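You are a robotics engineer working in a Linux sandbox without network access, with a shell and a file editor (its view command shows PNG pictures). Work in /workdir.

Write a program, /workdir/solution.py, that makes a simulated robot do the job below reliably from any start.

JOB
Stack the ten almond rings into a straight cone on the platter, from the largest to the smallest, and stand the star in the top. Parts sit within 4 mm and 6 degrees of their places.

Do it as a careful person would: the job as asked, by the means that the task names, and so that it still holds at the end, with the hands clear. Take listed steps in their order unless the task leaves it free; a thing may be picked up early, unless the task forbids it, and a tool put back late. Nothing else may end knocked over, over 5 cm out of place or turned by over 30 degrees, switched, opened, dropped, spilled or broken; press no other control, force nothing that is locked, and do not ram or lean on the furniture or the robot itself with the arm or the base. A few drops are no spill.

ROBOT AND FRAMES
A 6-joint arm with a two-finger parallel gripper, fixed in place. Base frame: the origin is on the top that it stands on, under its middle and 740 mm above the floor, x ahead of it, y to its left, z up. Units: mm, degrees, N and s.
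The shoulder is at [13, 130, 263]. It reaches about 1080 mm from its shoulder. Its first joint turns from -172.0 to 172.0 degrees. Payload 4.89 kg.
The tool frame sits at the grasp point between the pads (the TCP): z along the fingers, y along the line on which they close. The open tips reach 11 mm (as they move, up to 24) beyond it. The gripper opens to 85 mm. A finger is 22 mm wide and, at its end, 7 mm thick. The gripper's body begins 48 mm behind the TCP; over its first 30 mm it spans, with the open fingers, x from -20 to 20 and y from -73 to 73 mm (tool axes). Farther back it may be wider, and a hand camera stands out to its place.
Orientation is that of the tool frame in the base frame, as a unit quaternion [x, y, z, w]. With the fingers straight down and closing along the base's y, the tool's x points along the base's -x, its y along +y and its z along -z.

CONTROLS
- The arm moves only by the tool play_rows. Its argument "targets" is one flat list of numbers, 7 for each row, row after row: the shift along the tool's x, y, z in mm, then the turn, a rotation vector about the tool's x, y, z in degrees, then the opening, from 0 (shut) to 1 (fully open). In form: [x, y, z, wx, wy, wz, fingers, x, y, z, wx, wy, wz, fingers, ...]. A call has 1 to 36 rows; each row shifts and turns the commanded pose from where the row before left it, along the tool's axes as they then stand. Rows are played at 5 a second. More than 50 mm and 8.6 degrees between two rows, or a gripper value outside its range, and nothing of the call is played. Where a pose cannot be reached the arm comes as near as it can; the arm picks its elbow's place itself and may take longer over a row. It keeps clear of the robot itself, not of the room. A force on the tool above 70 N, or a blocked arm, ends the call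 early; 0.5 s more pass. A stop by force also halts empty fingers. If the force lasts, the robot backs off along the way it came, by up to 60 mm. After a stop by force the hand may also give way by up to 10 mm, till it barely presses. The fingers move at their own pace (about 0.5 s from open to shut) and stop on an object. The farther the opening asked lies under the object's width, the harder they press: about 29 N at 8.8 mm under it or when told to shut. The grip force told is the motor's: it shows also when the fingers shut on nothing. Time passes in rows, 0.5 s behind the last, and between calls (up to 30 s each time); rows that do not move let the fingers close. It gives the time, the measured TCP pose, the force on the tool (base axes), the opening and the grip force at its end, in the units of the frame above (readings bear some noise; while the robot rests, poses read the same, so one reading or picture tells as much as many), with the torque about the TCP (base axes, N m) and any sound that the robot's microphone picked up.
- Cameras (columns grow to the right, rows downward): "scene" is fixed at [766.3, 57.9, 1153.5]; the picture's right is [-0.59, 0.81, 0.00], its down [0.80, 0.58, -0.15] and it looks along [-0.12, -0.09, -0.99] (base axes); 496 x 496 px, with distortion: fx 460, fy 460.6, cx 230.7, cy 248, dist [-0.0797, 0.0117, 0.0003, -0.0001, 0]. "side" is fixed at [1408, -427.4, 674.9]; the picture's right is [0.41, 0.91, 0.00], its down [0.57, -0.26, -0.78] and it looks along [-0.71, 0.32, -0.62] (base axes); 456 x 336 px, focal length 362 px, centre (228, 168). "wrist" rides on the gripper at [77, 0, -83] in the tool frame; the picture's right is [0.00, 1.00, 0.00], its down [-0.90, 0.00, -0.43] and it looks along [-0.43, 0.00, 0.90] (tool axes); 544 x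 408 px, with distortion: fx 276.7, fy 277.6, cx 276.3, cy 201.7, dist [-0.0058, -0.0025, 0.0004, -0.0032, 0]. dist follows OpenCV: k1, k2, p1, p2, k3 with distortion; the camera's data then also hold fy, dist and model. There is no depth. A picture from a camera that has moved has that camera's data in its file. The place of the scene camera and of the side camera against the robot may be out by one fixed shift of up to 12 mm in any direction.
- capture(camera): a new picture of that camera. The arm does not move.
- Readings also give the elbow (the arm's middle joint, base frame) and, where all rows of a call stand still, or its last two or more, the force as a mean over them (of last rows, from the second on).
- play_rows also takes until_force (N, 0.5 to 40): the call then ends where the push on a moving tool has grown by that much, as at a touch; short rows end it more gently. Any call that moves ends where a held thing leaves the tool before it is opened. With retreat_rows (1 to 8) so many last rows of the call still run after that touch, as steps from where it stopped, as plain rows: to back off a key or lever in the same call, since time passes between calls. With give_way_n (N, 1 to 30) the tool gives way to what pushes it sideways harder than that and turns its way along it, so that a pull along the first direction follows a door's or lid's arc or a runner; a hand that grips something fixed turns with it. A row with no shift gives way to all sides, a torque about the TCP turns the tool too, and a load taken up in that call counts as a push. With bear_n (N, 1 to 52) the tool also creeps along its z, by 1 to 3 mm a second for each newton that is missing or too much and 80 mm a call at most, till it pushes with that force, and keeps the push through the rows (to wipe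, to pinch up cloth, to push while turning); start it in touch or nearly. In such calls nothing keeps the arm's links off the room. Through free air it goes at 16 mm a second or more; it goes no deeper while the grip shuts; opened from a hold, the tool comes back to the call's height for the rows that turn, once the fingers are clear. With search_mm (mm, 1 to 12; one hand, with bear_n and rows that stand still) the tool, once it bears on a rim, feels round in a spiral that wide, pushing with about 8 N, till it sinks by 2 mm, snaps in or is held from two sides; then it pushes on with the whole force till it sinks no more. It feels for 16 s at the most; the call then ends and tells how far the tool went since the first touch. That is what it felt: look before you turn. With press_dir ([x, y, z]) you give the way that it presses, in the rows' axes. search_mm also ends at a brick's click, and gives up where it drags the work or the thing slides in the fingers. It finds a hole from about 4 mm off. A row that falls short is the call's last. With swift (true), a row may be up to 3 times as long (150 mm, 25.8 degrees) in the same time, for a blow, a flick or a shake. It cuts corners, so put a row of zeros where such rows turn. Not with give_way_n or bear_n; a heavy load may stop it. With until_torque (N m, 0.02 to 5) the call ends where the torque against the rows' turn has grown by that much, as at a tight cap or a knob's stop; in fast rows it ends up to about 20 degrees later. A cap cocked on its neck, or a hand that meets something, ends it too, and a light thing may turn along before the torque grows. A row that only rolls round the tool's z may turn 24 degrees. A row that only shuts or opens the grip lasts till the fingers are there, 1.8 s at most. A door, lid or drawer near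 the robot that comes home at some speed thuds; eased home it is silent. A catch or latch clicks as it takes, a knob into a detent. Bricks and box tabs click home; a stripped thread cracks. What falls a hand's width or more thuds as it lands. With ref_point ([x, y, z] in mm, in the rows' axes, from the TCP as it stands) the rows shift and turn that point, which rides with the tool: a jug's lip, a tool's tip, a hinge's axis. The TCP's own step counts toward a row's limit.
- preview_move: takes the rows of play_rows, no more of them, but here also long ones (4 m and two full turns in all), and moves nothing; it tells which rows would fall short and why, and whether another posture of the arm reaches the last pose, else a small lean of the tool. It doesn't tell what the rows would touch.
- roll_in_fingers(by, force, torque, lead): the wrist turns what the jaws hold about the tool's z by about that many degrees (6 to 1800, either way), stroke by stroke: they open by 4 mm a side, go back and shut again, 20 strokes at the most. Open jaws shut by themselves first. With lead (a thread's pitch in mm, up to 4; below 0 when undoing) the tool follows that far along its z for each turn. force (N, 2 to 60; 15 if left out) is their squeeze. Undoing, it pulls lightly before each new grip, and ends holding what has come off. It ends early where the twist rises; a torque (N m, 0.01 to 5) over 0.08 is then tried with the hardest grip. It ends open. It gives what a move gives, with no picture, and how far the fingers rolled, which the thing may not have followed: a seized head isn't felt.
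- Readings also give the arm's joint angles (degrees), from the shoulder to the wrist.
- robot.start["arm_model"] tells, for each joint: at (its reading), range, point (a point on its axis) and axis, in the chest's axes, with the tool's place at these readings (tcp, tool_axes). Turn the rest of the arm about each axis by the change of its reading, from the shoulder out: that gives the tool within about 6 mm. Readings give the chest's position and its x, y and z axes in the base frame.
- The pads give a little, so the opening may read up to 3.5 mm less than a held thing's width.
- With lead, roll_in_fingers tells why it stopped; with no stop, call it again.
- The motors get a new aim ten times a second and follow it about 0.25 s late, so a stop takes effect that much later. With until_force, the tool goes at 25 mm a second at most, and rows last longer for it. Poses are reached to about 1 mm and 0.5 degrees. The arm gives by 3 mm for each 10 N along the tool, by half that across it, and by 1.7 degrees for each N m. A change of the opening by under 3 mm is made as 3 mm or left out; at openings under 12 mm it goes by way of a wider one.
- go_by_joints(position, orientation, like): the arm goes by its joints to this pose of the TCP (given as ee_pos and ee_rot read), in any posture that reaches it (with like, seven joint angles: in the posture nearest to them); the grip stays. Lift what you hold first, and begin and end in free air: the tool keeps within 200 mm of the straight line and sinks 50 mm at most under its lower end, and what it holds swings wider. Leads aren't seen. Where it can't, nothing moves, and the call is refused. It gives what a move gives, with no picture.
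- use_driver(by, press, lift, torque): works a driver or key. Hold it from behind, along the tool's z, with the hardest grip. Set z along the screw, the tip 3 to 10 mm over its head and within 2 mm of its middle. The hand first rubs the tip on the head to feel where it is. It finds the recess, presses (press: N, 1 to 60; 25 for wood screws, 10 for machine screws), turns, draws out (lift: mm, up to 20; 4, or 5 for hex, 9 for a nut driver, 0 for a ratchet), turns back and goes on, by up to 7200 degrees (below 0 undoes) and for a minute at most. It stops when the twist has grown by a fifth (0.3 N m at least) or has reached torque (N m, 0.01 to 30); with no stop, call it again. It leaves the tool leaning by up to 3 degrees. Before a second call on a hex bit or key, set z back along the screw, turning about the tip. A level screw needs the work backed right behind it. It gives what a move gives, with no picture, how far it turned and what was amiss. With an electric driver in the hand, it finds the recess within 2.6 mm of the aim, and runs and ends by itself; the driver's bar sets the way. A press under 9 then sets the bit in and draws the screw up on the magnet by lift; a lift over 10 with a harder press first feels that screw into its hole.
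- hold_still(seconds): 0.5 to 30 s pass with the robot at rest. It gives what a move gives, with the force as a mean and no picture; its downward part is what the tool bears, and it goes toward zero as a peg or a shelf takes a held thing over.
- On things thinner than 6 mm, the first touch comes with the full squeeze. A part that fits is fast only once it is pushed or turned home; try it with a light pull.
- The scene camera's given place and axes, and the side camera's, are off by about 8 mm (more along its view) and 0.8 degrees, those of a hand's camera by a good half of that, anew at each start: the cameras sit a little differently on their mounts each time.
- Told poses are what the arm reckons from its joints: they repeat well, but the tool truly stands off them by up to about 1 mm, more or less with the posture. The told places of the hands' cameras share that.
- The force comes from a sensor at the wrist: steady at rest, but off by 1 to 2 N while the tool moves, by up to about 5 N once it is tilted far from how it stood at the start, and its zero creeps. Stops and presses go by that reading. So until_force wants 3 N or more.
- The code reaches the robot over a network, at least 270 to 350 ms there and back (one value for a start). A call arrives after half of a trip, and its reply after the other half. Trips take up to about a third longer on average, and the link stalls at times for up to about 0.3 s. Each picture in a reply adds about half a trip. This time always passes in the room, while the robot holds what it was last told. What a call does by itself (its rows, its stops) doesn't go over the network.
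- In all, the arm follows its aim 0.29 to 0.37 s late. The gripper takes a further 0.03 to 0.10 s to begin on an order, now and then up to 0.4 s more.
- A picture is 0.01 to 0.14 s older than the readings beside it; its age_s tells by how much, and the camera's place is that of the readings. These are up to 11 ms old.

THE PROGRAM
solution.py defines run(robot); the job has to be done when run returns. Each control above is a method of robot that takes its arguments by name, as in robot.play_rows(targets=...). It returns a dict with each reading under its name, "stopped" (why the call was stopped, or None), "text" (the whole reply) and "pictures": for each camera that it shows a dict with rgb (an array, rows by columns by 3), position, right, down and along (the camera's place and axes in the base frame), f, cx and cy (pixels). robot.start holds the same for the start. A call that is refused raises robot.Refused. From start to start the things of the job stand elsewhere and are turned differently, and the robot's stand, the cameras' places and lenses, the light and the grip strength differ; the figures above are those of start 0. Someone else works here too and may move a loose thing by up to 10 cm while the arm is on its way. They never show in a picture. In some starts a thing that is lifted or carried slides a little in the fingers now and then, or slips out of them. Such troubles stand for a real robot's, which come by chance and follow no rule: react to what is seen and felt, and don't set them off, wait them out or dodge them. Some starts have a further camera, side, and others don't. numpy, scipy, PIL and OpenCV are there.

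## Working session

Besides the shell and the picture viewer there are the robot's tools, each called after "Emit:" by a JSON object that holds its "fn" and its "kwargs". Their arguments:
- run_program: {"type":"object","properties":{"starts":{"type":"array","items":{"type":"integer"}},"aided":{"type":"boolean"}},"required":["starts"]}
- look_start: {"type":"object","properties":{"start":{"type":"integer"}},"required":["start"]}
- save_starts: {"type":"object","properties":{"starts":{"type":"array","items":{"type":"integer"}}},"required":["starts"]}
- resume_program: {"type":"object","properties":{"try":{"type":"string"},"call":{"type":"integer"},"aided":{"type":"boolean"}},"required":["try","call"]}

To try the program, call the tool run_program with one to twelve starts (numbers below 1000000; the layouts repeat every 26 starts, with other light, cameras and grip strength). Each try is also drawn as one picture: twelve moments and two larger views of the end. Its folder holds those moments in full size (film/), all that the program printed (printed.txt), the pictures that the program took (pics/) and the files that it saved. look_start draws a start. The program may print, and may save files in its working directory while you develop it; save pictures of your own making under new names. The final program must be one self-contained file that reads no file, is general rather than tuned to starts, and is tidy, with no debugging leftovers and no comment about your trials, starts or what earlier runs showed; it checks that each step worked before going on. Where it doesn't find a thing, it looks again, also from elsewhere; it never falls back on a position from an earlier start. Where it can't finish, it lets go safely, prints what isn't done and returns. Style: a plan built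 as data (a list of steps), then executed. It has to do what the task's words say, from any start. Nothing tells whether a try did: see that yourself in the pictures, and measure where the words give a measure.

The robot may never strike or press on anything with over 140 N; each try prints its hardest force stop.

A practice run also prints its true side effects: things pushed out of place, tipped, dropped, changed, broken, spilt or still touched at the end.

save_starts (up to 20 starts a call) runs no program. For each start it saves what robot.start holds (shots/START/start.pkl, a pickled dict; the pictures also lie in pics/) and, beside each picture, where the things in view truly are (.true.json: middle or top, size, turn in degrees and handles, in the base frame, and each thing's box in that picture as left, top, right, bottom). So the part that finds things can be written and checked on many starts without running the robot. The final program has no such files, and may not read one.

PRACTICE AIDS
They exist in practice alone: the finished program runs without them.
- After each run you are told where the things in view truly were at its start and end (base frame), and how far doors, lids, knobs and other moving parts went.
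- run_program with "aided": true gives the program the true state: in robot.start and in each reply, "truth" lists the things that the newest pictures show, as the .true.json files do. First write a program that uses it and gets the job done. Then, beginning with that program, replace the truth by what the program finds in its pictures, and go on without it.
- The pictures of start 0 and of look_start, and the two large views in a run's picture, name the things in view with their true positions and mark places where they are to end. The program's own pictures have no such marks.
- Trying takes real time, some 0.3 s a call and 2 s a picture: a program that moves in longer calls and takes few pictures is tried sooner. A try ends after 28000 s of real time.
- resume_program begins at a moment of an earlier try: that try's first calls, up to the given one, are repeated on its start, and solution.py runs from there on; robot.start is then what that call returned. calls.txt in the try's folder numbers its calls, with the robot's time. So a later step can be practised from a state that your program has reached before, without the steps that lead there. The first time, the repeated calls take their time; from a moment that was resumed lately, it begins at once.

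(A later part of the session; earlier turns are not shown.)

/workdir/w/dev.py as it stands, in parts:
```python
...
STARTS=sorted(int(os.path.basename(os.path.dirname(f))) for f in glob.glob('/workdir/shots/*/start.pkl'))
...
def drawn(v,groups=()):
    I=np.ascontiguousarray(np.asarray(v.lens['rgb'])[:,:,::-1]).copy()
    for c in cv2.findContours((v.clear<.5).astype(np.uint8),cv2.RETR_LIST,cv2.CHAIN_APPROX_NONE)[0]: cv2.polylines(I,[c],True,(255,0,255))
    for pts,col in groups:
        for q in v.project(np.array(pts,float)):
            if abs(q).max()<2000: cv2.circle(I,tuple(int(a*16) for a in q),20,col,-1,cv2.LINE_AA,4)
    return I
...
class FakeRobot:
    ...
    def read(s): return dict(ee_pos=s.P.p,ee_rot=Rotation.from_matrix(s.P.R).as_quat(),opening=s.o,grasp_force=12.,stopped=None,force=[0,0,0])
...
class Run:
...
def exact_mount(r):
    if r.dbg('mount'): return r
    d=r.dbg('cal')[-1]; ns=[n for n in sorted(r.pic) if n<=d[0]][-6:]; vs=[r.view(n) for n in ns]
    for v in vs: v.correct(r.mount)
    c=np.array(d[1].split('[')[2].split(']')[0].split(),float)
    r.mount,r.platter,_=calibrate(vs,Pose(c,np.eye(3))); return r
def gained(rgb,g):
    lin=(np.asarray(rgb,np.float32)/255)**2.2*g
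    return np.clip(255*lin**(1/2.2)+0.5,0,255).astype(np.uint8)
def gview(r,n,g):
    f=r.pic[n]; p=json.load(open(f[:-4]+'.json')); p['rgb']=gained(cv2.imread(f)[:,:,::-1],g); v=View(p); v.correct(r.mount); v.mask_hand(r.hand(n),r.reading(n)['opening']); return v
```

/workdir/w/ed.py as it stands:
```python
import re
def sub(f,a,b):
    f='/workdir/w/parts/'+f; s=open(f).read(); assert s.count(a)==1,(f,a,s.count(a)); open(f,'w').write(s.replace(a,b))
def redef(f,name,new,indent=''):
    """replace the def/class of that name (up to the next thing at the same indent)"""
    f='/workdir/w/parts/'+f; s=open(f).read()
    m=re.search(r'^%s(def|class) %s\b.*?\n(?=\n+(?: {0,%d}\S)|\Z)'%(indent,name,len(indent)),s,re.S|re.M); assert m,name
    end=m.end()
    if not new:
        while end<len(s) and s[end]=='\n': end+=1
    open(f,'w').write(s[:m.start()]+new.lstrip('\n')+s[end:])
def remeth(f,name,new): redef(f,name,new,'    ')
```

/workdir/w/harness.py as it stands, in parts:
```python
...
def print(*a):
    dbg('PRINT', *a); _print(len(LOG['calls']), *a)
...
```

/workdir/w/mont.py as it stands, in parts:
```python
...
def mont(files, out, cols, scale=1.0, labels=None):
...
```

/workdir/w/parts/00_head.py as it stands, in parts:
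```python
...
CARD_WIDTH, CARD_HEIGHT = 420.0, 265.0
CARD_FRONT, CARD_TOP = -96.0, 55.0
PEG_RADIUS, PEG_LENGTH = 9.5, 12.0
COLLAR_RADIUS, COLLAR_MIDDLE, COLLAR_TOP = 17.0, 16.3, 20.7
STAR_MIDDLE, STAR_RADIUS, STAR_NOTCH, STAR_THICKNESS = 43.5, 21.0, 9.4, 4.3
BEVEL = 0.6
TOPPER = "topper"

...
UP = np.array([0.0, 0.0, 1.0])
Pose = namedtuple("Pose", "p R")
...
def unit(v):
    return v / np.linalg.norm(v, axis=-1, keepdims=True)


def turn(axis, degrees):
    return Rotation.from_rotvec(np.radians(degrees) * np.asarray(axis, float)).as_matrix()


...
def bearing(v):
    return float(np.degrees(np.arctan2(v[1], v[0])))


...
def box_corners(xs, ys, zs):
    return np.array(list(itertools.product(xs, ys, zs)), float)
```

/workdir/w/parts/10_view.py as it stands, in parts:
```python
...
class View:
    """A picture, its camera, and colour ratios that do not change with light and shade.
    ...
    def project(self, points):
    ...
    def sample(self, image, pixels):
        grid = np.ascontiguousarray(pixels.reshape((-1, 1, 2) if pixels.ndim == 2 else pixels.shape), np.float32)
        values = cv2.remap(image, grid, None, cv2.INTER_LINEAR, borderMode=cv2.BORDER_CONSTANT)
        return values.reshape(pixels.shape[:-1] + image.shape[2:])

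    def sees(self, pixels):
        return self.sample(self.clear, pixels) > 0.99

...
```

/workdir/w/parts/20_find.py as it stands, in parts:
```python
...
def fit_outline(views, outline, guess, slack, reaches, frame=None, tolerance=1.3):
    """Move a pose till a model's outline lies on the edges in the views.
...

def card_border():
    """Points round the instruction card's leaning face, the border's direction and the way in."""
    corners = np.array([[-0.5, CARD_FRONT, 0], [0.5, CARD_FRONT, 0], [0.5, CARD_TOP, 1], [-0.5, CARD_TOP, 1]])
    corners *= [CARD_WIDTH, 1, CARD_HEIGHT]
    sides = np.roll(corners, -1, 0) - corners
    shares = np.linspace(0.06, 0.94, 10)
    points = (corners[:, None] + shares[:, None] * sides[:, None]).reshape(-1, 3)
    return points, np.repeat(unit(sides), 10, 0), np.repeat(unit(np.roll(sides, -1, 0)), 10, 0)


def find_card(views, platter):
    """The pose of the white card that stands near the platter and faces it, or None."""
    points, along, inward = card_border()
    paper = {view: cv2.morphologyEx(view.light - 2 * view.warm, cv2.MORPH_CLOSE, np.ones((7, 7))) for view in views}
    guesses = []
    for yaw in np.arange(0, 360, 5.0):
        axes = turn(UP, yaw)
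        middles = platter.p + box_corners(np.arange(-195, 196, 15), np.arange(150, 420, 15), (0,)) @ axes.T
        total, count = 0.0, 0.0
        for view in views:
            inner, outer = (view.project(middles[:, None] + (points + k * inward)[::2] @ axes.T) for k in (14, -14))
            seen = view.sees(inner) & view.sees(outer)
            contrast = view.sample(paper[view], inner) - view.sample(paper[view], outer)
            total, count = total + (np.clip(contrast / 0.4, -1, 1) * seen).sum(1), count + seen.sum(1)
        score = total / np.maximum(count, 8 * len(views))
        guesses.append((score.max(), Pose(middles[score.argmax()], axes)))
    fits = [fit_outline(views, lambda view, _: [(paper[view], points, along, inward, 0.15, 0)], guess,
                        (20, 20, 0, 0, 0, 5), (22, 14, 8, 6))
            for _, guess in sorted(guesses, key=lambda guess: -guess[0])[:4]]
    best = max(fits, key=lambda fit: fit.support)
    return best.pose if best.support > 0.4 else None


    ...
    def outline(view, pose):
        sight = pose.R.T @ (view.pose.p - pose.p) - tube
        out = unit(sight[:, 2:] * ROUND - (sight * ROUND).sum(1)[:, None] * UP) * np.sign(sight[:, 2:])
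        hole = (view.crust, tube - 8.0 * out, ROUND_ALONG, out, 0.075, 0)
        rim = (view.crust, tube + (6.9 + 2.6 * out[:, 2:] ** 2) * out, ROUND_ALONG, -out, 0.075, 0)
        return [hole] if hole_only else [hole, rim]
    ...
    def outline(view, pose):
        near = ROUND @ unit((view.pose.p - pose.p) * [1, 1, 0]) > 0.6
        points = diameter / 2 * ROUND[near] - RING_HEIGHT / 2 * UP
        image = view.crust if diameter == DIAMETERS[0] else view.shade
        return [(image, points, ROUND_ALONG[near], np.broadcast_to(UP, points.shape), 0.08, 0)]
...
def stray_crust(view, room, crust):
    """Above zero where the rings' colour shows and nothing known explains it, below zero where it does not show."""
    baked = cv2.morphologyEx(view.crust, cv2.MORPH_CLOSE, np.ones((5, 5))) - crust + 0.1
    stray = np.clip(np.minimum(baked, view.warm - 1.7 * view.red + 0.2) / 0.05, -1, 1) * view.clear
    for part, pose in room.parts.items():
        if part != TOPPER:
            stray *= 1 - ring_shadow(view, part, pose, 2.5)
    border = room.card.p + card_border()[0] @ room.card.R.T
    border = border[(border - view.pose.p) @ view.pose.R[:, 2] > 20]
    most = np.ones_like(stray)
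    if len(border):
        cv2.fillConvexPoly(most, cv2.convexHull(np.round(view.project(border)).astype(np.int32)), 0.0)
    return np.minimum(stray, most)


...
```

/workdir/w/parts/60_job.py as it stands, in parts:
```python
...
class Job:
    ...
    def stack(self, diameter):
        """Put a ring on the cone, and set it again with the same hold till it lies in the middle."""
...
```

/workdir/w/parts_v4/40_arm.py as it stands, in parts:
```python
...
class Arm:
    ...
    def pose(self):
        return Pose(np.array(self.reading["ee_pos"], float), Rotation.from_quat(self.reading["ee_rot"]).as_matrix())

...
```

```bash
cd /workdir/w && cat > e.py <<'E'
exec(open('ed.py').read())
redef('20_find.py','card_border','''
def border_of(corners):
    """Points round a flat quadrangle, the border's direction at each, and the way in."""
    sides = np.roll(corners, -1, 0) - corners
    shares = np.linspace(0.06, 0.94, 10)
    points = (corners[:, None] + shares[:, None] * sides[:, None]).reshape(-1, 3)
    return points, np.repeat(unit(sides), 10, 0), np.repeat(unit(np.roll(sides, -1, 0)), 10, 0)


def table_outline(view, _pose=None):
    """The table's top, with x along it and y towards its back."""
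    corners = np.array([[-1, -1, 0], [1, -1, 0], [1, 1, 0], [-1, 1, 0]]) * [TABLE_LENGTH / 2, TABLE_DEPTH / 2, 0]
    return [(2.5 * view.yellow, *border_of(corners), 0.15, 0)]


def card_outline(view, _pose=None):
    """The instruction card's leaning face."""
    paper = cv2.morphologyEx(view.light - 2 * view.warm, cv2.MORPH_CLOSE, np.ones((7, 7)))
    return [(paper, *border_of(np.array(CARD_CORNERS, float)), 0.15, 0)]
''')
redef('20_find.py','find_card','''
def find_flat(views, outline, origin, xs, ys, gap):
    """The pose of the table or the card, or None; it is sought at every turn, at xs and ys from the origin."""
    groups = [outline(view)[0] for view in views]
    guesses = []
    for yaw in np.arange(0, 360, 4.0):
        axes = turn(UP, yaw)
        middles = origin + box_corners(np.arange(*xs, gap), np.arange(*ys, gap), (0,)) @ axes.T
        score = 0.0
        for view, (image, points, _, inward, _, _) in zip(views, groups):
            inner, outer = (view.project(middles[:, None] + (points + k * inward)[::2] @ axes.T) for k in (gap, -gap))
            contrast = view.sample(image, inner) - view.sample(image, outer)
            score += (np.clip(contrast / 0.4, -1, 1) * view.sees(inner) * view.sees(outer)).sum(1)
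        guesses.append((score.max(), Pose(middles[score.argmax()], axes)))
    fits = [fit_outline(views, outline, guess, (30, 30, 0, 0, 0, 5), (1.6 * gap, gap, 10, 8), tolerance=gap / 10)
            for _, guess in sorted(guesses, key=lambda guess: -guess[0])[:4]]
    best = max(fits, key=lambda fit: fit.support * fit.seen)
    dbg("flat", best)  # DBG
    return best.pose if best.support > 0.4 else None


def find_table(view):
    """The robot stands over the table's back half."""
    return find_flat([view], table_outline, np.zeros(3), (-700, 700), (-TABLE_DEPTH / 2 - 100, 0), 25)


def find_card(views, platter):
    """The card stands near the platter and faces it."""
    return find_flat(views, card_outline, platter.p, (-195, 196), (150, 420), 15)
''')
sub('20_find.py','card_border()[0] @','border_of(np.array(CARD_CORNERS, float))[0] @')
sub('00_head.py','''CARD_FRONT, CARD_TOP = -96.0, 55.0
''','''CARD_FRONT, CARD_TOP = -96.0, 55.0
CARD_CORNERS = ((-CARD_WIDTH / 2, CARD_FRONT, 0), (CARD_WIDTH / 2, CARD_FRONT, 0),
                (CARD_WIDTH / 2, CARD_TOP, CARD_HEIGHT), (-CARD_WIDTH / 2, CARD_TOP, CARD_HEIGHT))
TABLE_LENGTH, TABLE_DEPTH = 1200.0, 800.0
RACK_SIDES, RACK_FRONT = (-205.0, 280.0), 432.0
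''')
E
python3 e.py && cat > t55.py <<'E'
exec(open('dev.py').read())
def dbg(k,f): global last; last=f
for s in STARTS:
    out=[]
    for cam in ('scene','side'):
        f=f'/workdir/shots/{s}/pics/000_{cam}.png'
        if not os.path.exists(f): continue
        for g in (1,3.5) if cam=='scene' else (1,):
            p=json.load(open(f[:-4]+'.json')); p['rgb']=gained(cv2.imread(f)[:,:,::-1],g); v=View(p); t=time.time(); P=find_table(v)
            out.append('%s %s %3.0f s%.2f v%.2f'%('ok ' if P else 'NO ',(-last.pose.p@last.pose.R)[:2].round().astype(int),bearing(last.pose.R[:,0]),last.support,last.seen))
    print('%3d L%2d'%(s,s%26),' | '.join(out))
print(time.time()-t)
E
python3 t55.py
```

```text
  0 L 0 ok  [621 119] 133 s0.48 v0.57 | ok  [623 118] 133 s0.58 v0.60 | NO  [ 14 455] -168 s0.30 v1.00
  1 L 1 ok  [459 284] 135 s0.65 v0.65 | ok  [193 134] 147 s0.65 v0.57 | ok  [498 287] 136 s0.91 v0.82
  2 L 2 ok  [376 220] 135 s0.86 v0.88 | ok  [376 220] 135 s0.89 v0.88 | ok  [-41 403]  45 s0.52 v0.72
  3 L 3 ok  [405 260] 135 s0.64 v0.62 | ok  [405 259] 135 s0.68 v0.62 | ok  [364 255] 134 s0.71 v0.78
  4 L 4 ok  [376 315]  90 s0.71 v0.70 | ok  [-122  125]   3 s0.50 v0.65 | ok  [384 350] -177 s0.60 v0.88
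  5 L 5 ok  [644 147] 135 s0.56 v0.68 | ok  [633 151] 135 s0.81 v0.68 | ok  [470 147] 135 s0.62 v0.72
  6 L 6 ok  [394 193] 134 s0.69 v0.72 | ok  [389 201] 133 s0.83 v0.72 | NO  [431  41] -99 s0.35 v0.93
  7 L 7 ok  [355 179] 134 s0.77 v0.97 | ok  [355 179] 134 s0.87 v0.97 | NO  [-250   75] 140 s0.00 v0.00
  8 L 8 ok  [468 197] 135 s0.92 v0.65 | ok  [468 197] 135 s0.92 v0.65 | NO  [450 200] 128 s0.00 v0.00
  9 L 9 ok  [-429  276]  44 s0.63 v0.88 | ok  [-430  462]  44 s0.58 v0.90 | ok  [-399  397]  46 s0.54 v0.97
 10 L10 ok  [432 239] 136 s0.79 v0.85 | ok  [432 240] 136 s0.79 v0.85 | ok  [240 250] 135 s0.50 v0.80
 11 L11 ok  [470 127] 135 s0.81 v0.53 | ok  [481 100] 137 s0.70 v0.50 | ok  [454 163] 136 s0.73 v0.82
 12 L12 ok  [-422  299]  45 s0.68 v0.93 | ok  [-423  299]  45 s0.70 v0.93 | ok  [-405  292]  45 s0.54 v0.93
 13 L13 ok  [  0 460]  44 s0.56 v0.62 | ok  [  0 452]  44 s0.64 v0.62 | NO  [ -9 211] -68 s0.39 v0.90
 14 L14 ok  [373 173] 135 s0.73 v0.65 | ok  [373 174] 135 s0.81 v0.65 | ok  [437 196] 135 s0.50 v0.90
 15 L15 ok  [307 195] 136 s0.53 v0.85 | ok  [308 194] 136 s0.68 v0.85 | ok  [-231  393] -81 s0.46 v0.93
 16 L16 ok  [499 137] 135 s0.49 v0.88 | ok  [500 137] 135 s0.57 v0.88 | ok  [-30 307] 120 s0.44 v0.80
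 17 L17 ok  [485 287] 135 s0.95 v0.47 | ok  [-87 285]  45 s0.86 v0.55 | NO  [-279  112] -110 s0.34 v0.95
 18 L18 ok  [393 192] 135 s0.92 v0.62 | ok  [393 192] 135 s0.96 v0.62 | ok  [ 16 355]  45 s0.52 v0.68
 19 L19 NO  [-25 275]  44 s0.00 v0.00 | ok  [429 301]  99 s0.56 v0.68 | NO  [-108   85] -82 s0.33 v1.00
 20 L20 ok  [402 198] 135 s0.91 v0.57 | ok  [402 198] 135 s0.96 v0.57 | ok  [272 401] -132 s0.54 v0.65
 21 L21 ok  [441 243] 135 s0.88 v1.00 | ok  [441 243] 135 s0.88 v1.00 | ok  [-36 387]  45 s0.48 v0.78
 22 L22 ok  [381 155] 135 s0.97 v0.72 | ok  [381 155] 135 s0.97 v0.72 | ok  [-270  421] 156 s0.45 v0.78
 23 L23 ok  [474 225] 135 s0.54 v0.93 | ok  [472 225] 135 s0.70 v0.93 | ok  [426 224] 135 s0.59 v0.72
 24 L24 ok  [490 289] 134 s0.73 v0.93 | ok  [490 290] 134 s0.84 v0.93 | ok  [-102  500]  44 s0.62 v0.72
 25 L25 ok  [ 25 456]  45 s0.60 v0.62 | ok  [ 24 403]  45 s0.72 v0.62 | ok  [239 257] -131 s0.44 v0.90
 26 L 0 ok  [509 128] 135 s0.70 v0.82 | ok  [510 128] 135 s0.76 v0.82 | ok  [-511  293] 131 s0.55 v1.00
 28 L 2 ok  [398 216] 136 s0.80 v0.75 | ok  [398 216] 136 s0.80 v0.75 | ok  [384 243] 136 s0.59 v0.85
 29 L 3 ok  [379 231] 134 s0.71 v0.85 | ok  [382 339] 135 s0.68 v0.85 | ok  [-38 389]  45 s0.56 v0.68
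 30 L 4 ok  [377 292]  90 s0.71 v0.53 | ok  [323 259]  72 s0.59 v0.42 | ok  [421 371] -176 s0.46 v0.97
 31 L 5 ok  [430 146] 135 s0.92 v0.65 | ok  [430 146] 135 s0.92 v0.65 | ok  [453 168] 134 s0.59 v0.72
 32 L 6 ok  [406 170] 136 s0.53 v1.00 | ok  [406 170] 136 s0.60 v1.00 | ok  [426 188] 135 s0.51 v0.88
 33 L 7 ok  [405 180] 135 s0.85 v0.82 | ok  [405 180] 135 s0.91 v0.82 | ok  [374 185] 135 s0.60 v1.00
 34 L 8 ok  [473 233] 134 s0.75 v0.70 | ok  [473 233] 134 s0.82 v0.70 | ok  [199 319] -138 s0.47 v1.00
 35 L 9 ok  [-428  289]  44 s0.58 v0.95 | ok  [-426  323]  44 s0.63 v0.95 | ok  [-166  299]  45 s0.42 v1.00
 36 L10 ok  [-56 419]  45 s0.46 v0.70 | ok  [504 256] 135 s0.66 v0.72 | ok  [478 256] 135 s0.57 v0.93
 37 L11 ok  [467 142] 135 s0.71 v0.78 | ok  [467 142] 135 s0.84 v0.78 | ok  [485 141] 135 s0.54 v0.70
 39 L13 ok  [454 179] 136 s0.50 v0.85 | ok  [454 179] 136 s0.53 v0.85 | ok  [360 408] -143 s0.53 v0.95
106 L 2 ok  [365 253] 135 s0.73 v0.75 | ok  [-100  152]  43 s0.63 v0.68 | ok  [175 240] 140 s0.42 v1.00
109 L 5 ok  [337 154] 135 s0.64 v0.55 | ok  [693 155] 135 s0.76 v0.53 | NO  [-19 136] 144 s0.34 v0.88
116 L12 ok  [-436  298]  45 s0.67 v0.90 | ok  [-436  298]  45 s0.75 v0.90 | NO  [-225  478]  94 s0.38 v0.97
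125 L21 ok  [467 222] 136 s0.53 v0.95 | ok  [467 221] 136 s0.58 v0.95 | ok  [478 246] 135 s0.67 v0.82
127 L23 ok  [478 241] 135 s0.65 v0.65 | ok  [417 242] 135 s0.81 v0.65 | NO  [286 232] 136 s0.35 v0.85
132 L 2 ok  [413 218] 135 s0.69 v0.72 | ok  [454  88] 146 s0.58 v0.65 | ok  [372 234] 135 s0.47 v1.00
135 L 5 ok  [418 161] 134 s0.76 v0.53 | ok  [418 161] 134 s0.86 v0.53 | NO  [-182   91] -14 s0.38 v1.00
142 L12 ok  [-442  292]  44 s0.79 v0.97 | ok  [-442  292]  44 s0.92 v0.97 | ok  [-427  302]  45 s0.71 v0.95
151 L21 ok  [435 222] 135 s0.77 v0.97 | ok  [435 222] 135 s0.77 v0.97 | ok  [448 249] 135 s0.61 v0.82
153 L23 ok  [418 223] 135 s0.72 v0.62 | ok  [421 223] 135 s0.72 v0.62 | ok  [578 307] 136 s0.47 v0.90
158 L 2 ok  [385 235] 135 s0.82 v1.00 | ok  [385 235] 135 s0.90 v1.00 | ok  [394 243] 135 s0.68 v0.78
161 L 5 ok  [433 165] 134 s0.52 v0.68 | ok  [431 177] 133 s0.67 v0.68 | ok  [443 143] 136 s0.71 v0.60
168 L12 ok  [-403  258]  44 s0.90 v0.75 | ok  [-403  258]  44 s0.90 v0.75 | ok  [-414  286]  45 s0.72 v0.97
177 L21 ok  [420 254] 134 s0.80 v1.00 | ok  [420 253] 134 s0.85 v1.00 | ok  [409 284] 133 s0.65 v1.00
179 L23 ok  [403 210] 135 s0.59 v0.68 | ok  [402 210] 135 s0.70 v0.68 | ok  [456 251] 134 s0.65 v0.78
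194 L12 ok  [-446  295]  45 s0.57 v0.88 | ok  [-446  295]  45 s0.69 v0.88 | ok  [-430  297]  44 s0.66 v0.95
220 L12 ok  [-391  299]  45 s0.71 v0.95 | ok  [-391  300]  45 s0.71 v0.95 | NO  [-389  488]  87 s0.38 v0.85
246 L12 ok  [-410  281]  45 s0.87 v0.75 | ok  [-410  280]  45 s0.90 v0.75 | ok  [-434  287]  45 s0.69 v0.97
272 L12 ok  [-414  281]  45 s0.82 v0.82 | ok  [-414  282]  45 s0.88 v0.82 | ok  [-665  291]  44 s0.46 v0.88
298 L12 ok  [-429  286]  45 s0.87 v0.57 | ok  [-429  443]  45 s0.79 v0.60 | ok  [-451  286]  45 s0.80 v1.00
0.3142836093902588
```

```bash
cd /workdir/w && cat > e.py <<'E'
exec(open('ed.py').read())
redef('20_find.py','find_flat','''
def find_flat(views, outline, origin, offsets, yaws):
    """The pose of the table or the card, or None; it is sought at these turns and offsets from the origin."""
    groups = [outline(view)[0] for view in views]
    guesses = []
    for yaw in yaws:
        axes = turn(UP, yaw)
        middles = origin + offsets @ axes.T
        score = 0.0
        for view, (image, points, _, inward, _, _) in zip(views, groups):
            inner, outer = (view.project(middles[:, None] + (points + k * inward)[::2] @ axes.T) for k in (14, -14))
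            contrast = view.sample(image, inner) - view.sample(image, outer)
            score += (np.clip(contrast / 0.4, -1, 1) * view.sees(inner) * view.sees(outer)).sum(1)
        guesses.append((score.max(), Pose(middles[score.argmax()], axes)))
    fits = [fit_outline(views, outline, guess, (20, 20, 0, 0, 0, 5), (22, 14, 8, 6))
            for _, guess in sorted(guesses, key=lambda guess: -guess[0])[:4]]
    best = max(fits, key=lambda fit: fit.support * fit.seen)
    dbg("flat", best)  # DBG
    return best.pose if best.support > 0.4 else None
''')
redef('20_find.py','find_table','')
redef('20_find.py','find_card','''
def find_card(views, platter):
    """The card stands near the platter and faces it."""
    offsets = box_corners(range(-195, 196, 15), range(150, 420, 15), (0,))
    return find_flat(views, card_outline, platter.p, offsets, range(0, 360, 5))


def find_table(views, platter, card):
    """The table runs about as the card does, with the platter not far from its middle."""
    offsets = box_corners(sorted(range(-150, 151, 15), key=abs), range(-60, 300, 15), (0,))
    return find_flat(views, table_outline, platter.p, offsets, bearing(card.R[:, 0]) + np.arange(-30, 31, 2))
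''')
E
python3 e.py && cat > t55.py <<'E'
exec(open('dev.py').read())
def dbg(k,f): global last; last=f
for d in sorted(glob.glob('/workdir/runs/01[478]_*')+glob.glob('/workdir/runs/020_*')):
    if d.endswith('018_start90'): continue
    r=exact_mount(Run(d)); s=int(d.split('start')[-1]); ns=[n for n in sorted(r.pic) if n<=r.dbg('cal')[0][0]][-5:]; out=[]
    for g in (1,4) if s not in (90,109,220) else (1,):
        vs=[gview(r,n,g) for n in ns]; C=find_card(vs,r.platter); c=last
        if C is None: out.append('NOCARD'); continue
        T=find_table(vs,r.platter,C)
        out.append('card %s s%.2f %s %s %5.1f s%.2f v%.2f'%(((C.p-r.platter.p)@last.pose.R)[:2].round().astype(int),c.support,'ok ' if T else 'NO ',(-last.pose.p@last.pose.R)[:2].round().astype(int),bearing(last.pose.R[:,0]),last.support,last.seen))
    print('%3d L%2d'%(s,s%26),' | '.join(out))
E
time python3 t55.py
```

```text
Traceback (most recent call last):
  File "/workdir/w/t55.py", line 5, in <module>
    r=exact_mount(Run(d)); s=int(d.split('start')[-1]); ns=[n for n in sorted(r.pic) if n<=r.dbg('cal')[0][0]][-5:]; out=[]
  File "<string>", line 110, in exact_mount
TypeError: calibrate() missing 1 required positional argument: 'outline'

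real	0m0.650s
user	0m0.771s
sys	0m0.076s
```

```bash
cd /workdir/w && sed -i 's/calibrate(vs,Pose(c,np.eye(3)))/calibrate(vs,Pose(c,np.eye(3)),band_outline)/' dev.py && time python3 t55.py
```

```text
 55 L 3 card [-50 252] s0.90 ok  [388 234] 135.0 s0.55 v0.32 | card [-26 255] s0.73 NO  [380 103] 140.2 s0.23 v0.33
 56 L 4 card [ 17 238] s0.97 ok  [421 285]  89.9 s0.53 v0.34 | card [ 18 238] s0.99 ok  [424 285]  90.0 s0.61 v0.34
 57 L 5 card [ -1 267] s0.99 ok  [433 135] 135.0 s0.62 v0.32 | card [ -1 267] s0.98 ok  [429 135] 135.0 s0.59 v0.32
 58 L 6 card [  0 270] s0.93 ok  [388 184] 135.0 s0.56 v0.33 | card [  0 270] s0.92 NO  [442  39] 135.1 s0.40 v0.33
 59 L 7 card [  0 255] s0.93 ok  [427 184] 134.9 s0.53 v0.34 | card [  0 255] s0.91 ok  [428 185] 134.9 s0.61 v0.34
 60 L 8 card [  0 270] s0.93 ok  [489 184] 135.0 s0.59 v0.35 | card [ 62 263] s0.89 ok  [605 -20] 148.4 s0.43 v0.34
 61 L 9 card [ 66 259] s0.96 ok  [-420  284]  44.8 s0.67 v0.32 | card [ 66 259] s0.85 ok  [-457  222]  44.7 s0.42 v0.31
 62 L10 card [ 46 234] s0.98 ok  [440 235] 134.9 s0.52 v0.33 | card [147 188] s0.87 NO  [ 542 -148] 161.9 s0.33 v0.33
 65 L13 card [ 66 265] s0.94 ok  [441 182] 135.2 s0.60 v0.32 | card [ 66 265] s0.95 ok  [530 184] 135.1 s0.59 v0.34
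 66 L14 card [  3 252] s0.95 ok  [383 185] 135.0 s0.58 v0.34 | card [  3 252] s0.95 ok  [410 185] 134.9 s0.47 v0.35
 67 L15 card [-25 226] s0.99 NO  [577 184] 135.1 s0.36 v0.33 | card [ 78 214] s0.97 ok  [ 417 -171] 161.7 s0.41 v0.35
 68 L16 card [-10 303] s0.96 ok  [531 135] 134.9 s0.65 v0.36 | card [ 44 300] s0.79 NO  [517  -1] 145.2 s0.36 v0.34
 69 L17 card [ 62 263] s0.88 ok  [485 285] 134.9 s0.56 v0.35 | card [111 247] s0.86 NO  [550  52] 145.9 s0.38 v0.32
 70 L18 card [-27 254] s0.94 ok  [391 184] 135.0 s0.61 v0.32 | card [-27 254] s0.84 ok  [392 185] 135.0 s0.62 v0.32
 71 L19 card [-41 268] s0.89 ok  [484 183] 135.2 s0.54 v0.37 | card [-41 268] s0.90 ok  [538 183] 135.2 s0.57 v0.38
 73 L21 card [-29 234] s0.95 ok  [486 235] 134.9 s0.49 v0.33 | card [-95 217] s0.84 ok  [309 198] 118.4 s0.43 v0.29
 83 L 5 card [ -1 266] s0.94 ok  [259 134] 135.1 s0.50 v0.33 | card [-111  242] s0.87 NO  [290 178] 110.8 s0.37 v0.29
 94 L16 card [-13 296] s0.92 ok  [532 133] 135.0 s0.61 v0.35 | card [-13 296] s0.92 ok  [532 133] 135.0 s0.61 v0.36
 95 L17 card [ 62 264] s0.94 ok  [484 283] 135.0 s0.59 v0.32 | card [ 62 264] s0.95 ok  [491 283] 135.0 s0.62 v0.33
109 L 5 card [ -1 267] s0.98 ok  [253 134] 135.1 s0.53 v0.35
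220 L12 card [121 261] s0.90 ok  [-418  283]  44.9 s0.62 v0.36
 90 L12 card [188 218] s0.63 NO  [-233  357]  60.7 s0.35 v0.33
real	0m55.895s
user	0m55.652s
sys	0m0.213s
```

```bash
cd /workdir/w && cat > t56.py <<'E'
exec(open('dev.py').read())
def dbg(k,f): global last; last=f
data=[]
for d in sorted(glob.glob('/workdir/runs/01[478]_*')+glob.glob('/workdir/runs/020_*')):
    if d.endswith('018_start90'): continue
    r=exact_mount(Run(d)); s=int(d.split('start')[-1]); ns=[n for n in sorted(r.pic) if n<=r.dbg('cal')[0][0]][-5:]
    C=find_card([r.view(n) for n in ns],r.platter); yaw={4:90,9:45,12:45}.get(s%26,135)
    for g in (1,4) if s not in (90,109,220) else (1,): data.append((s,g,[gview(r,n,g) for n in ns],r.platter,C,yaw))
corners = np.array([[-1, -1, 0], [1, -1, 0], [1, 1, 0], [-1, 1, 0]]) * [TABLE_LENGTH / 2, TABLE_DEPTH / 2, 0]
for name,f,sl in (('y',lambda v:2.5*v.yellow,slice(0,10)),('y-r',lambda v:3*(v.yellow-0.7*v.red),slice(0,10)),('y-r+l',lambda v:2.5*(v.yellow-0.7*v.red)+v.light,slice(0,10)),('y-r+l both',lambda v:2.5*(v.yellow-0.7*v.red)+v.light,np.r_[0:10,20:30])):
    out=[]; S=[]
    for s,g,vs,P,C,yaw in data:
        ol=lambda v,_=None:[(f(v),*[a[sl] for a in border_of(corners)],0.15,0)]
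        T=find_flat(vs,ol,P.p,box_corners((0,),range(-60,300,10),(0,)),bearing(C.R[:,0])+np.arange(-30,31,2))
        uw=-last.pose.p@last.pose.R; ok=abs(bearing(last.pose.R[:,0])-yaw)<0.7 and abs((uw[1]-285+25)%50-25)<8
        if ok: S.append(last.support)
        else: out.append('%d/%d w%.0f y%.1f s%.2f'%(s,g,uw[1],bearing(last.pose.R[:,0]),last.support))
    print(name,np.sort(S)[:8],np.median(S),out)
E
time python3 t56.py
```

```text
y [0.86 0.88 0.89 0.9  0.9  0.9  0.9  0.93] 0.9428104575163399 ['55/4 w160 y121.2 s0.23', '58/4 w26 y147.7 s0.51', '60/4 w-3 y151.7 s0.43', '61/4 w5 y28.6 s0.42', '62/4 w-152 y162.2 s0.54', '67/4 w-119 y149.6 s0.54', '68/4 w-161 y156.3 s0.37', '69/4 w52 y145.8 s0.37', '73/4 w-168 y163.8 s0.40', '83/4 w73 y122.3 s0.37', '90/1 w17 y31.6 s0.37']
y-r [0.52 0.61 0.62 0.67 0.68 0.77 0.79 0.82] 0.8846153846153846 ['55/4 w18 y145.2 s0.29', '58/4 w27 y147.8 s0.46', '60/4 w0 y151.4 s0.46', '61/4 w6 y28.7 s0.53', '62/4 w194 y118.6 s0.46', '67/4 w-110 y148.7 s0.54', '68/4 w-157 y155.9 s0.45', '69/1 w18 y151.6 s0.31', '69/4 w-151 y165.7 s0.39', '73/4 w306 y110.4 s0.43', '83/4 w-268 y166.1 s0.46', '90/1 w20 y31.8 s0.41']
y-r+l [0.86 0.88 0.88 0.89 0.9  0.9  0.91 0.93] 0.9655172413793104 ['55/4 w425 y134.8 s0.52', '58/4 w236 y106.3 s0.39', '60/4 w0 y151.5 s0.32', '61/4 w7 y28.8 s0.45', '62/4 w197 y118.2 s0.38', '67/4 w-175 y155.3 s0.40', '68/4 w-162 y156.3 s0.37', '69/4 w-155 y165.5 s0.41', '73/4 w311 y110.2 s0.32', '83/4 w99 y119.3 s0.51', '90/1 w21 y31.7 s0.41']
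y-r+l both [0.56 0.62 0.64 0.67 0.68 0.69 0.69 0.69] 0.7248280175109443 ['55/4 w441 y133.6 s0.26', '58/4 w313 y104.3 s0.36', '60/4 w2 y151.4 s0.37', '61/4 w6 y28.7 s0.44', '62/4 w195 y118.5 s0.46', '67/4 w-109 y148.7 s0.56', '68/4 w-157 y156.0 s0.39', '69/1 w-7 y155.6 s0.24', '69/4 w-150 y165.6 s0.35', '73/4 w554 y113.9 s0.36', '83/4 w-265 y165.8 s0.39']
real	1m6.320s
user	1m3.449s
sys	0m2.895s
```

```bash
cd /workdir/w && python3 - <<'E'
s=open('t56.py').read()
a=s.index("for name,f,sl in"); b=s.index("\n",a)
s=s[:a]+"for name,f,sl in (('l',lambda v:2*v.light/v.contrast,slice(0,10)),('l-r',lambda v:2*(v.light-v.red)/v.contrast,slice(0,10)),('R+G',lambda v:2*np.log(v.rgb[...,1]+6)/v.contrast,slice(0,10))):"+s[b:]
open('t56.py','w').write(s)
E
time python3 t56.py
```

```text
l [0.83 0.88 0.92 0.97 1.  ] 0.9166666666666666 ['55/1 w432 y135.8 s0.38', '55/4 w425 y134.8 s0.52', '56/1 w190 y94.6 s0.37', '56/4 w269 y69.4 s0.56', '57/1 w-122 y150.2 s0.28', '57/4 w-153 y154.2 s0.44', '58/1 w199 y130.1 s0.40', '58/4 w267 y106.9 s0.58', '59/1 w68 y143.2 s0.25', '59/4 w177 y123.6 s0.63', '60/1 w-142 y155.3 s0.29', '60/4 w-125 y154.4 s0.44', '61/4 w303 y67.9 s0.31', '62/1 w281 y126.9 s0.31', '62/4 w118 y136.5 s0.32', '65/1 w391 y136.0 s0.45', '66/1 w89 y139.7 s0.31', '66/4 w-93 y157.5 s0.54', '67/1 w46 y140.9 s0.00', '67/4 w83 y139.9 s0.59', '68/4 w10 y142.3 s0.57', '69/1 w504 y134.9 s0.45', '69/4 w-44 y159.6 s0.41', '70/1 w356 y104.1 s0.29', '70/4 w142 y128.2 s0.47', '71/1 w419 y135.4 s0.58', '71/4 w-17 y155.7 s0.45', '73/1 w429 y110.3 s0.30', '73/4 w133 y140.2 s0.49', '83/1 w-158 y154.2 s0.17', '83/4 w-144 y153.0 s0.54', '94/1 w27 y139.1 s0.36', '95/1 w487 y135.9 s0.00', '95/4 w306 y130.3 s0.55', '109/1 w-155 y154.2 s0.39', '90/1 w268 y51.5 s0.58']
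l-r [0.57 0.82 0.88 0.9  0.94 0.94 0.97 0.97] 0.9393939393939394 ['55/1 w-64 y158.3 s0.00', '55/4 w425 y134.8 s0.52', '56/1 w-86 y116.0 s0.24', '56/4 w269 y69.4 s0.44', '57/1 w-121 y150.1 s0.33', '57/4 w-153 y154.1 s0.46', '58/1 w27 y143.4 s0.39', '58/4 w267 y106.9 s0.58', '59/1 w67 y143.2 s0.26', '60/1 w-132 y154.2 s0.34', '60/4 w-127 y154.5 s0.46', '61/1 w249 y53.7 s0.26', '62/1 w200 y134.0 s0.52', '62/4 w114 y136.7 s0.49', '65/1 w278 y107.5 s0.29', '66/1 w-66 y151.7 s0.29', '66/4 w-81 y153.5 s0.51', '67/1 w71 y140.9 s0.37', '67/4 w-140 y159.3 s0.61', '68/1 w57 y132.3 s0.26', '68/4 w13 y142.1 s0.65', '69/1 w504 y134.9 s0.50', '69/4 w495 y106.5 s0.35', '70/1 w-1 y148.3 s0.20', '73/1 w-52 y153.3 s0.31', '73/4 w-62 y154.6 s0.53', '83/1 w-123 y150.4 s0.44', '94/1 w48 y133.1 s0.22', '95/1 w500 y135.1 s0.43', '95/4 w165 y141.9 s0.68', '109/1 w-30 y144.0 s0.42', '220/1 w280 y52.9 s0.33']
R+G [0.41 0.59 0.7  0.7  0.85 0.89 0.9  0.91] 0.9372549019607843 ['55/4 w425 y134.8 s0.48', '56/1 w192 y94.5 s0.43', '56/4 w8 y112.5 s0.50', '57/1 w-175 y155.7 s0.25', '58/4 w400 y105.3 s0.40', '60/1 w-142 y155.3 s0.29', '60/4 w374 y137.0 s0.48', '62/1 w281 y126.9 s0.31', '67/1 w46 y140.9 s0.00', '67/4 w9 y150.1 s0.37', '68/4 w343 y136.6 s0.35', '69/1 w504 y134.9 s0.50', '69/4 w495 y110.0 s0.32', '70/1 w-19 y151.7 s0.32', '73/4 w363 y144.3 s0.38', '95/1 w503 y109.4 s0.27', '109/1 w-123 y150.6 s0.54']
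real	1m3.455s
user	0m59.994s
sys	0m3.191s
```

```bash
cd /workdir/w && cat > t57.py <<'E'
exec(open('dev.py').read())
ims=[]
for s in ('90','220'):
    r=Run(s); ns=[n for n in sorted(r.pic) if n<=r.dbg('cal')[0][0]][-5:]
    ims+=[drawn(r.view(n)) for n in ns[::2]]
    if s=='90':
        for n in ns[::2]:
            v=r.view(n); ims.append(np.clip(np.stack([v.yellow*500,v.yellow*500,v.red*1000],-1),0,255).astype(np.uint8))
mont(ims,'o.png',3,0.9)
E
python3 t57.py
```

```text
(no output)
```

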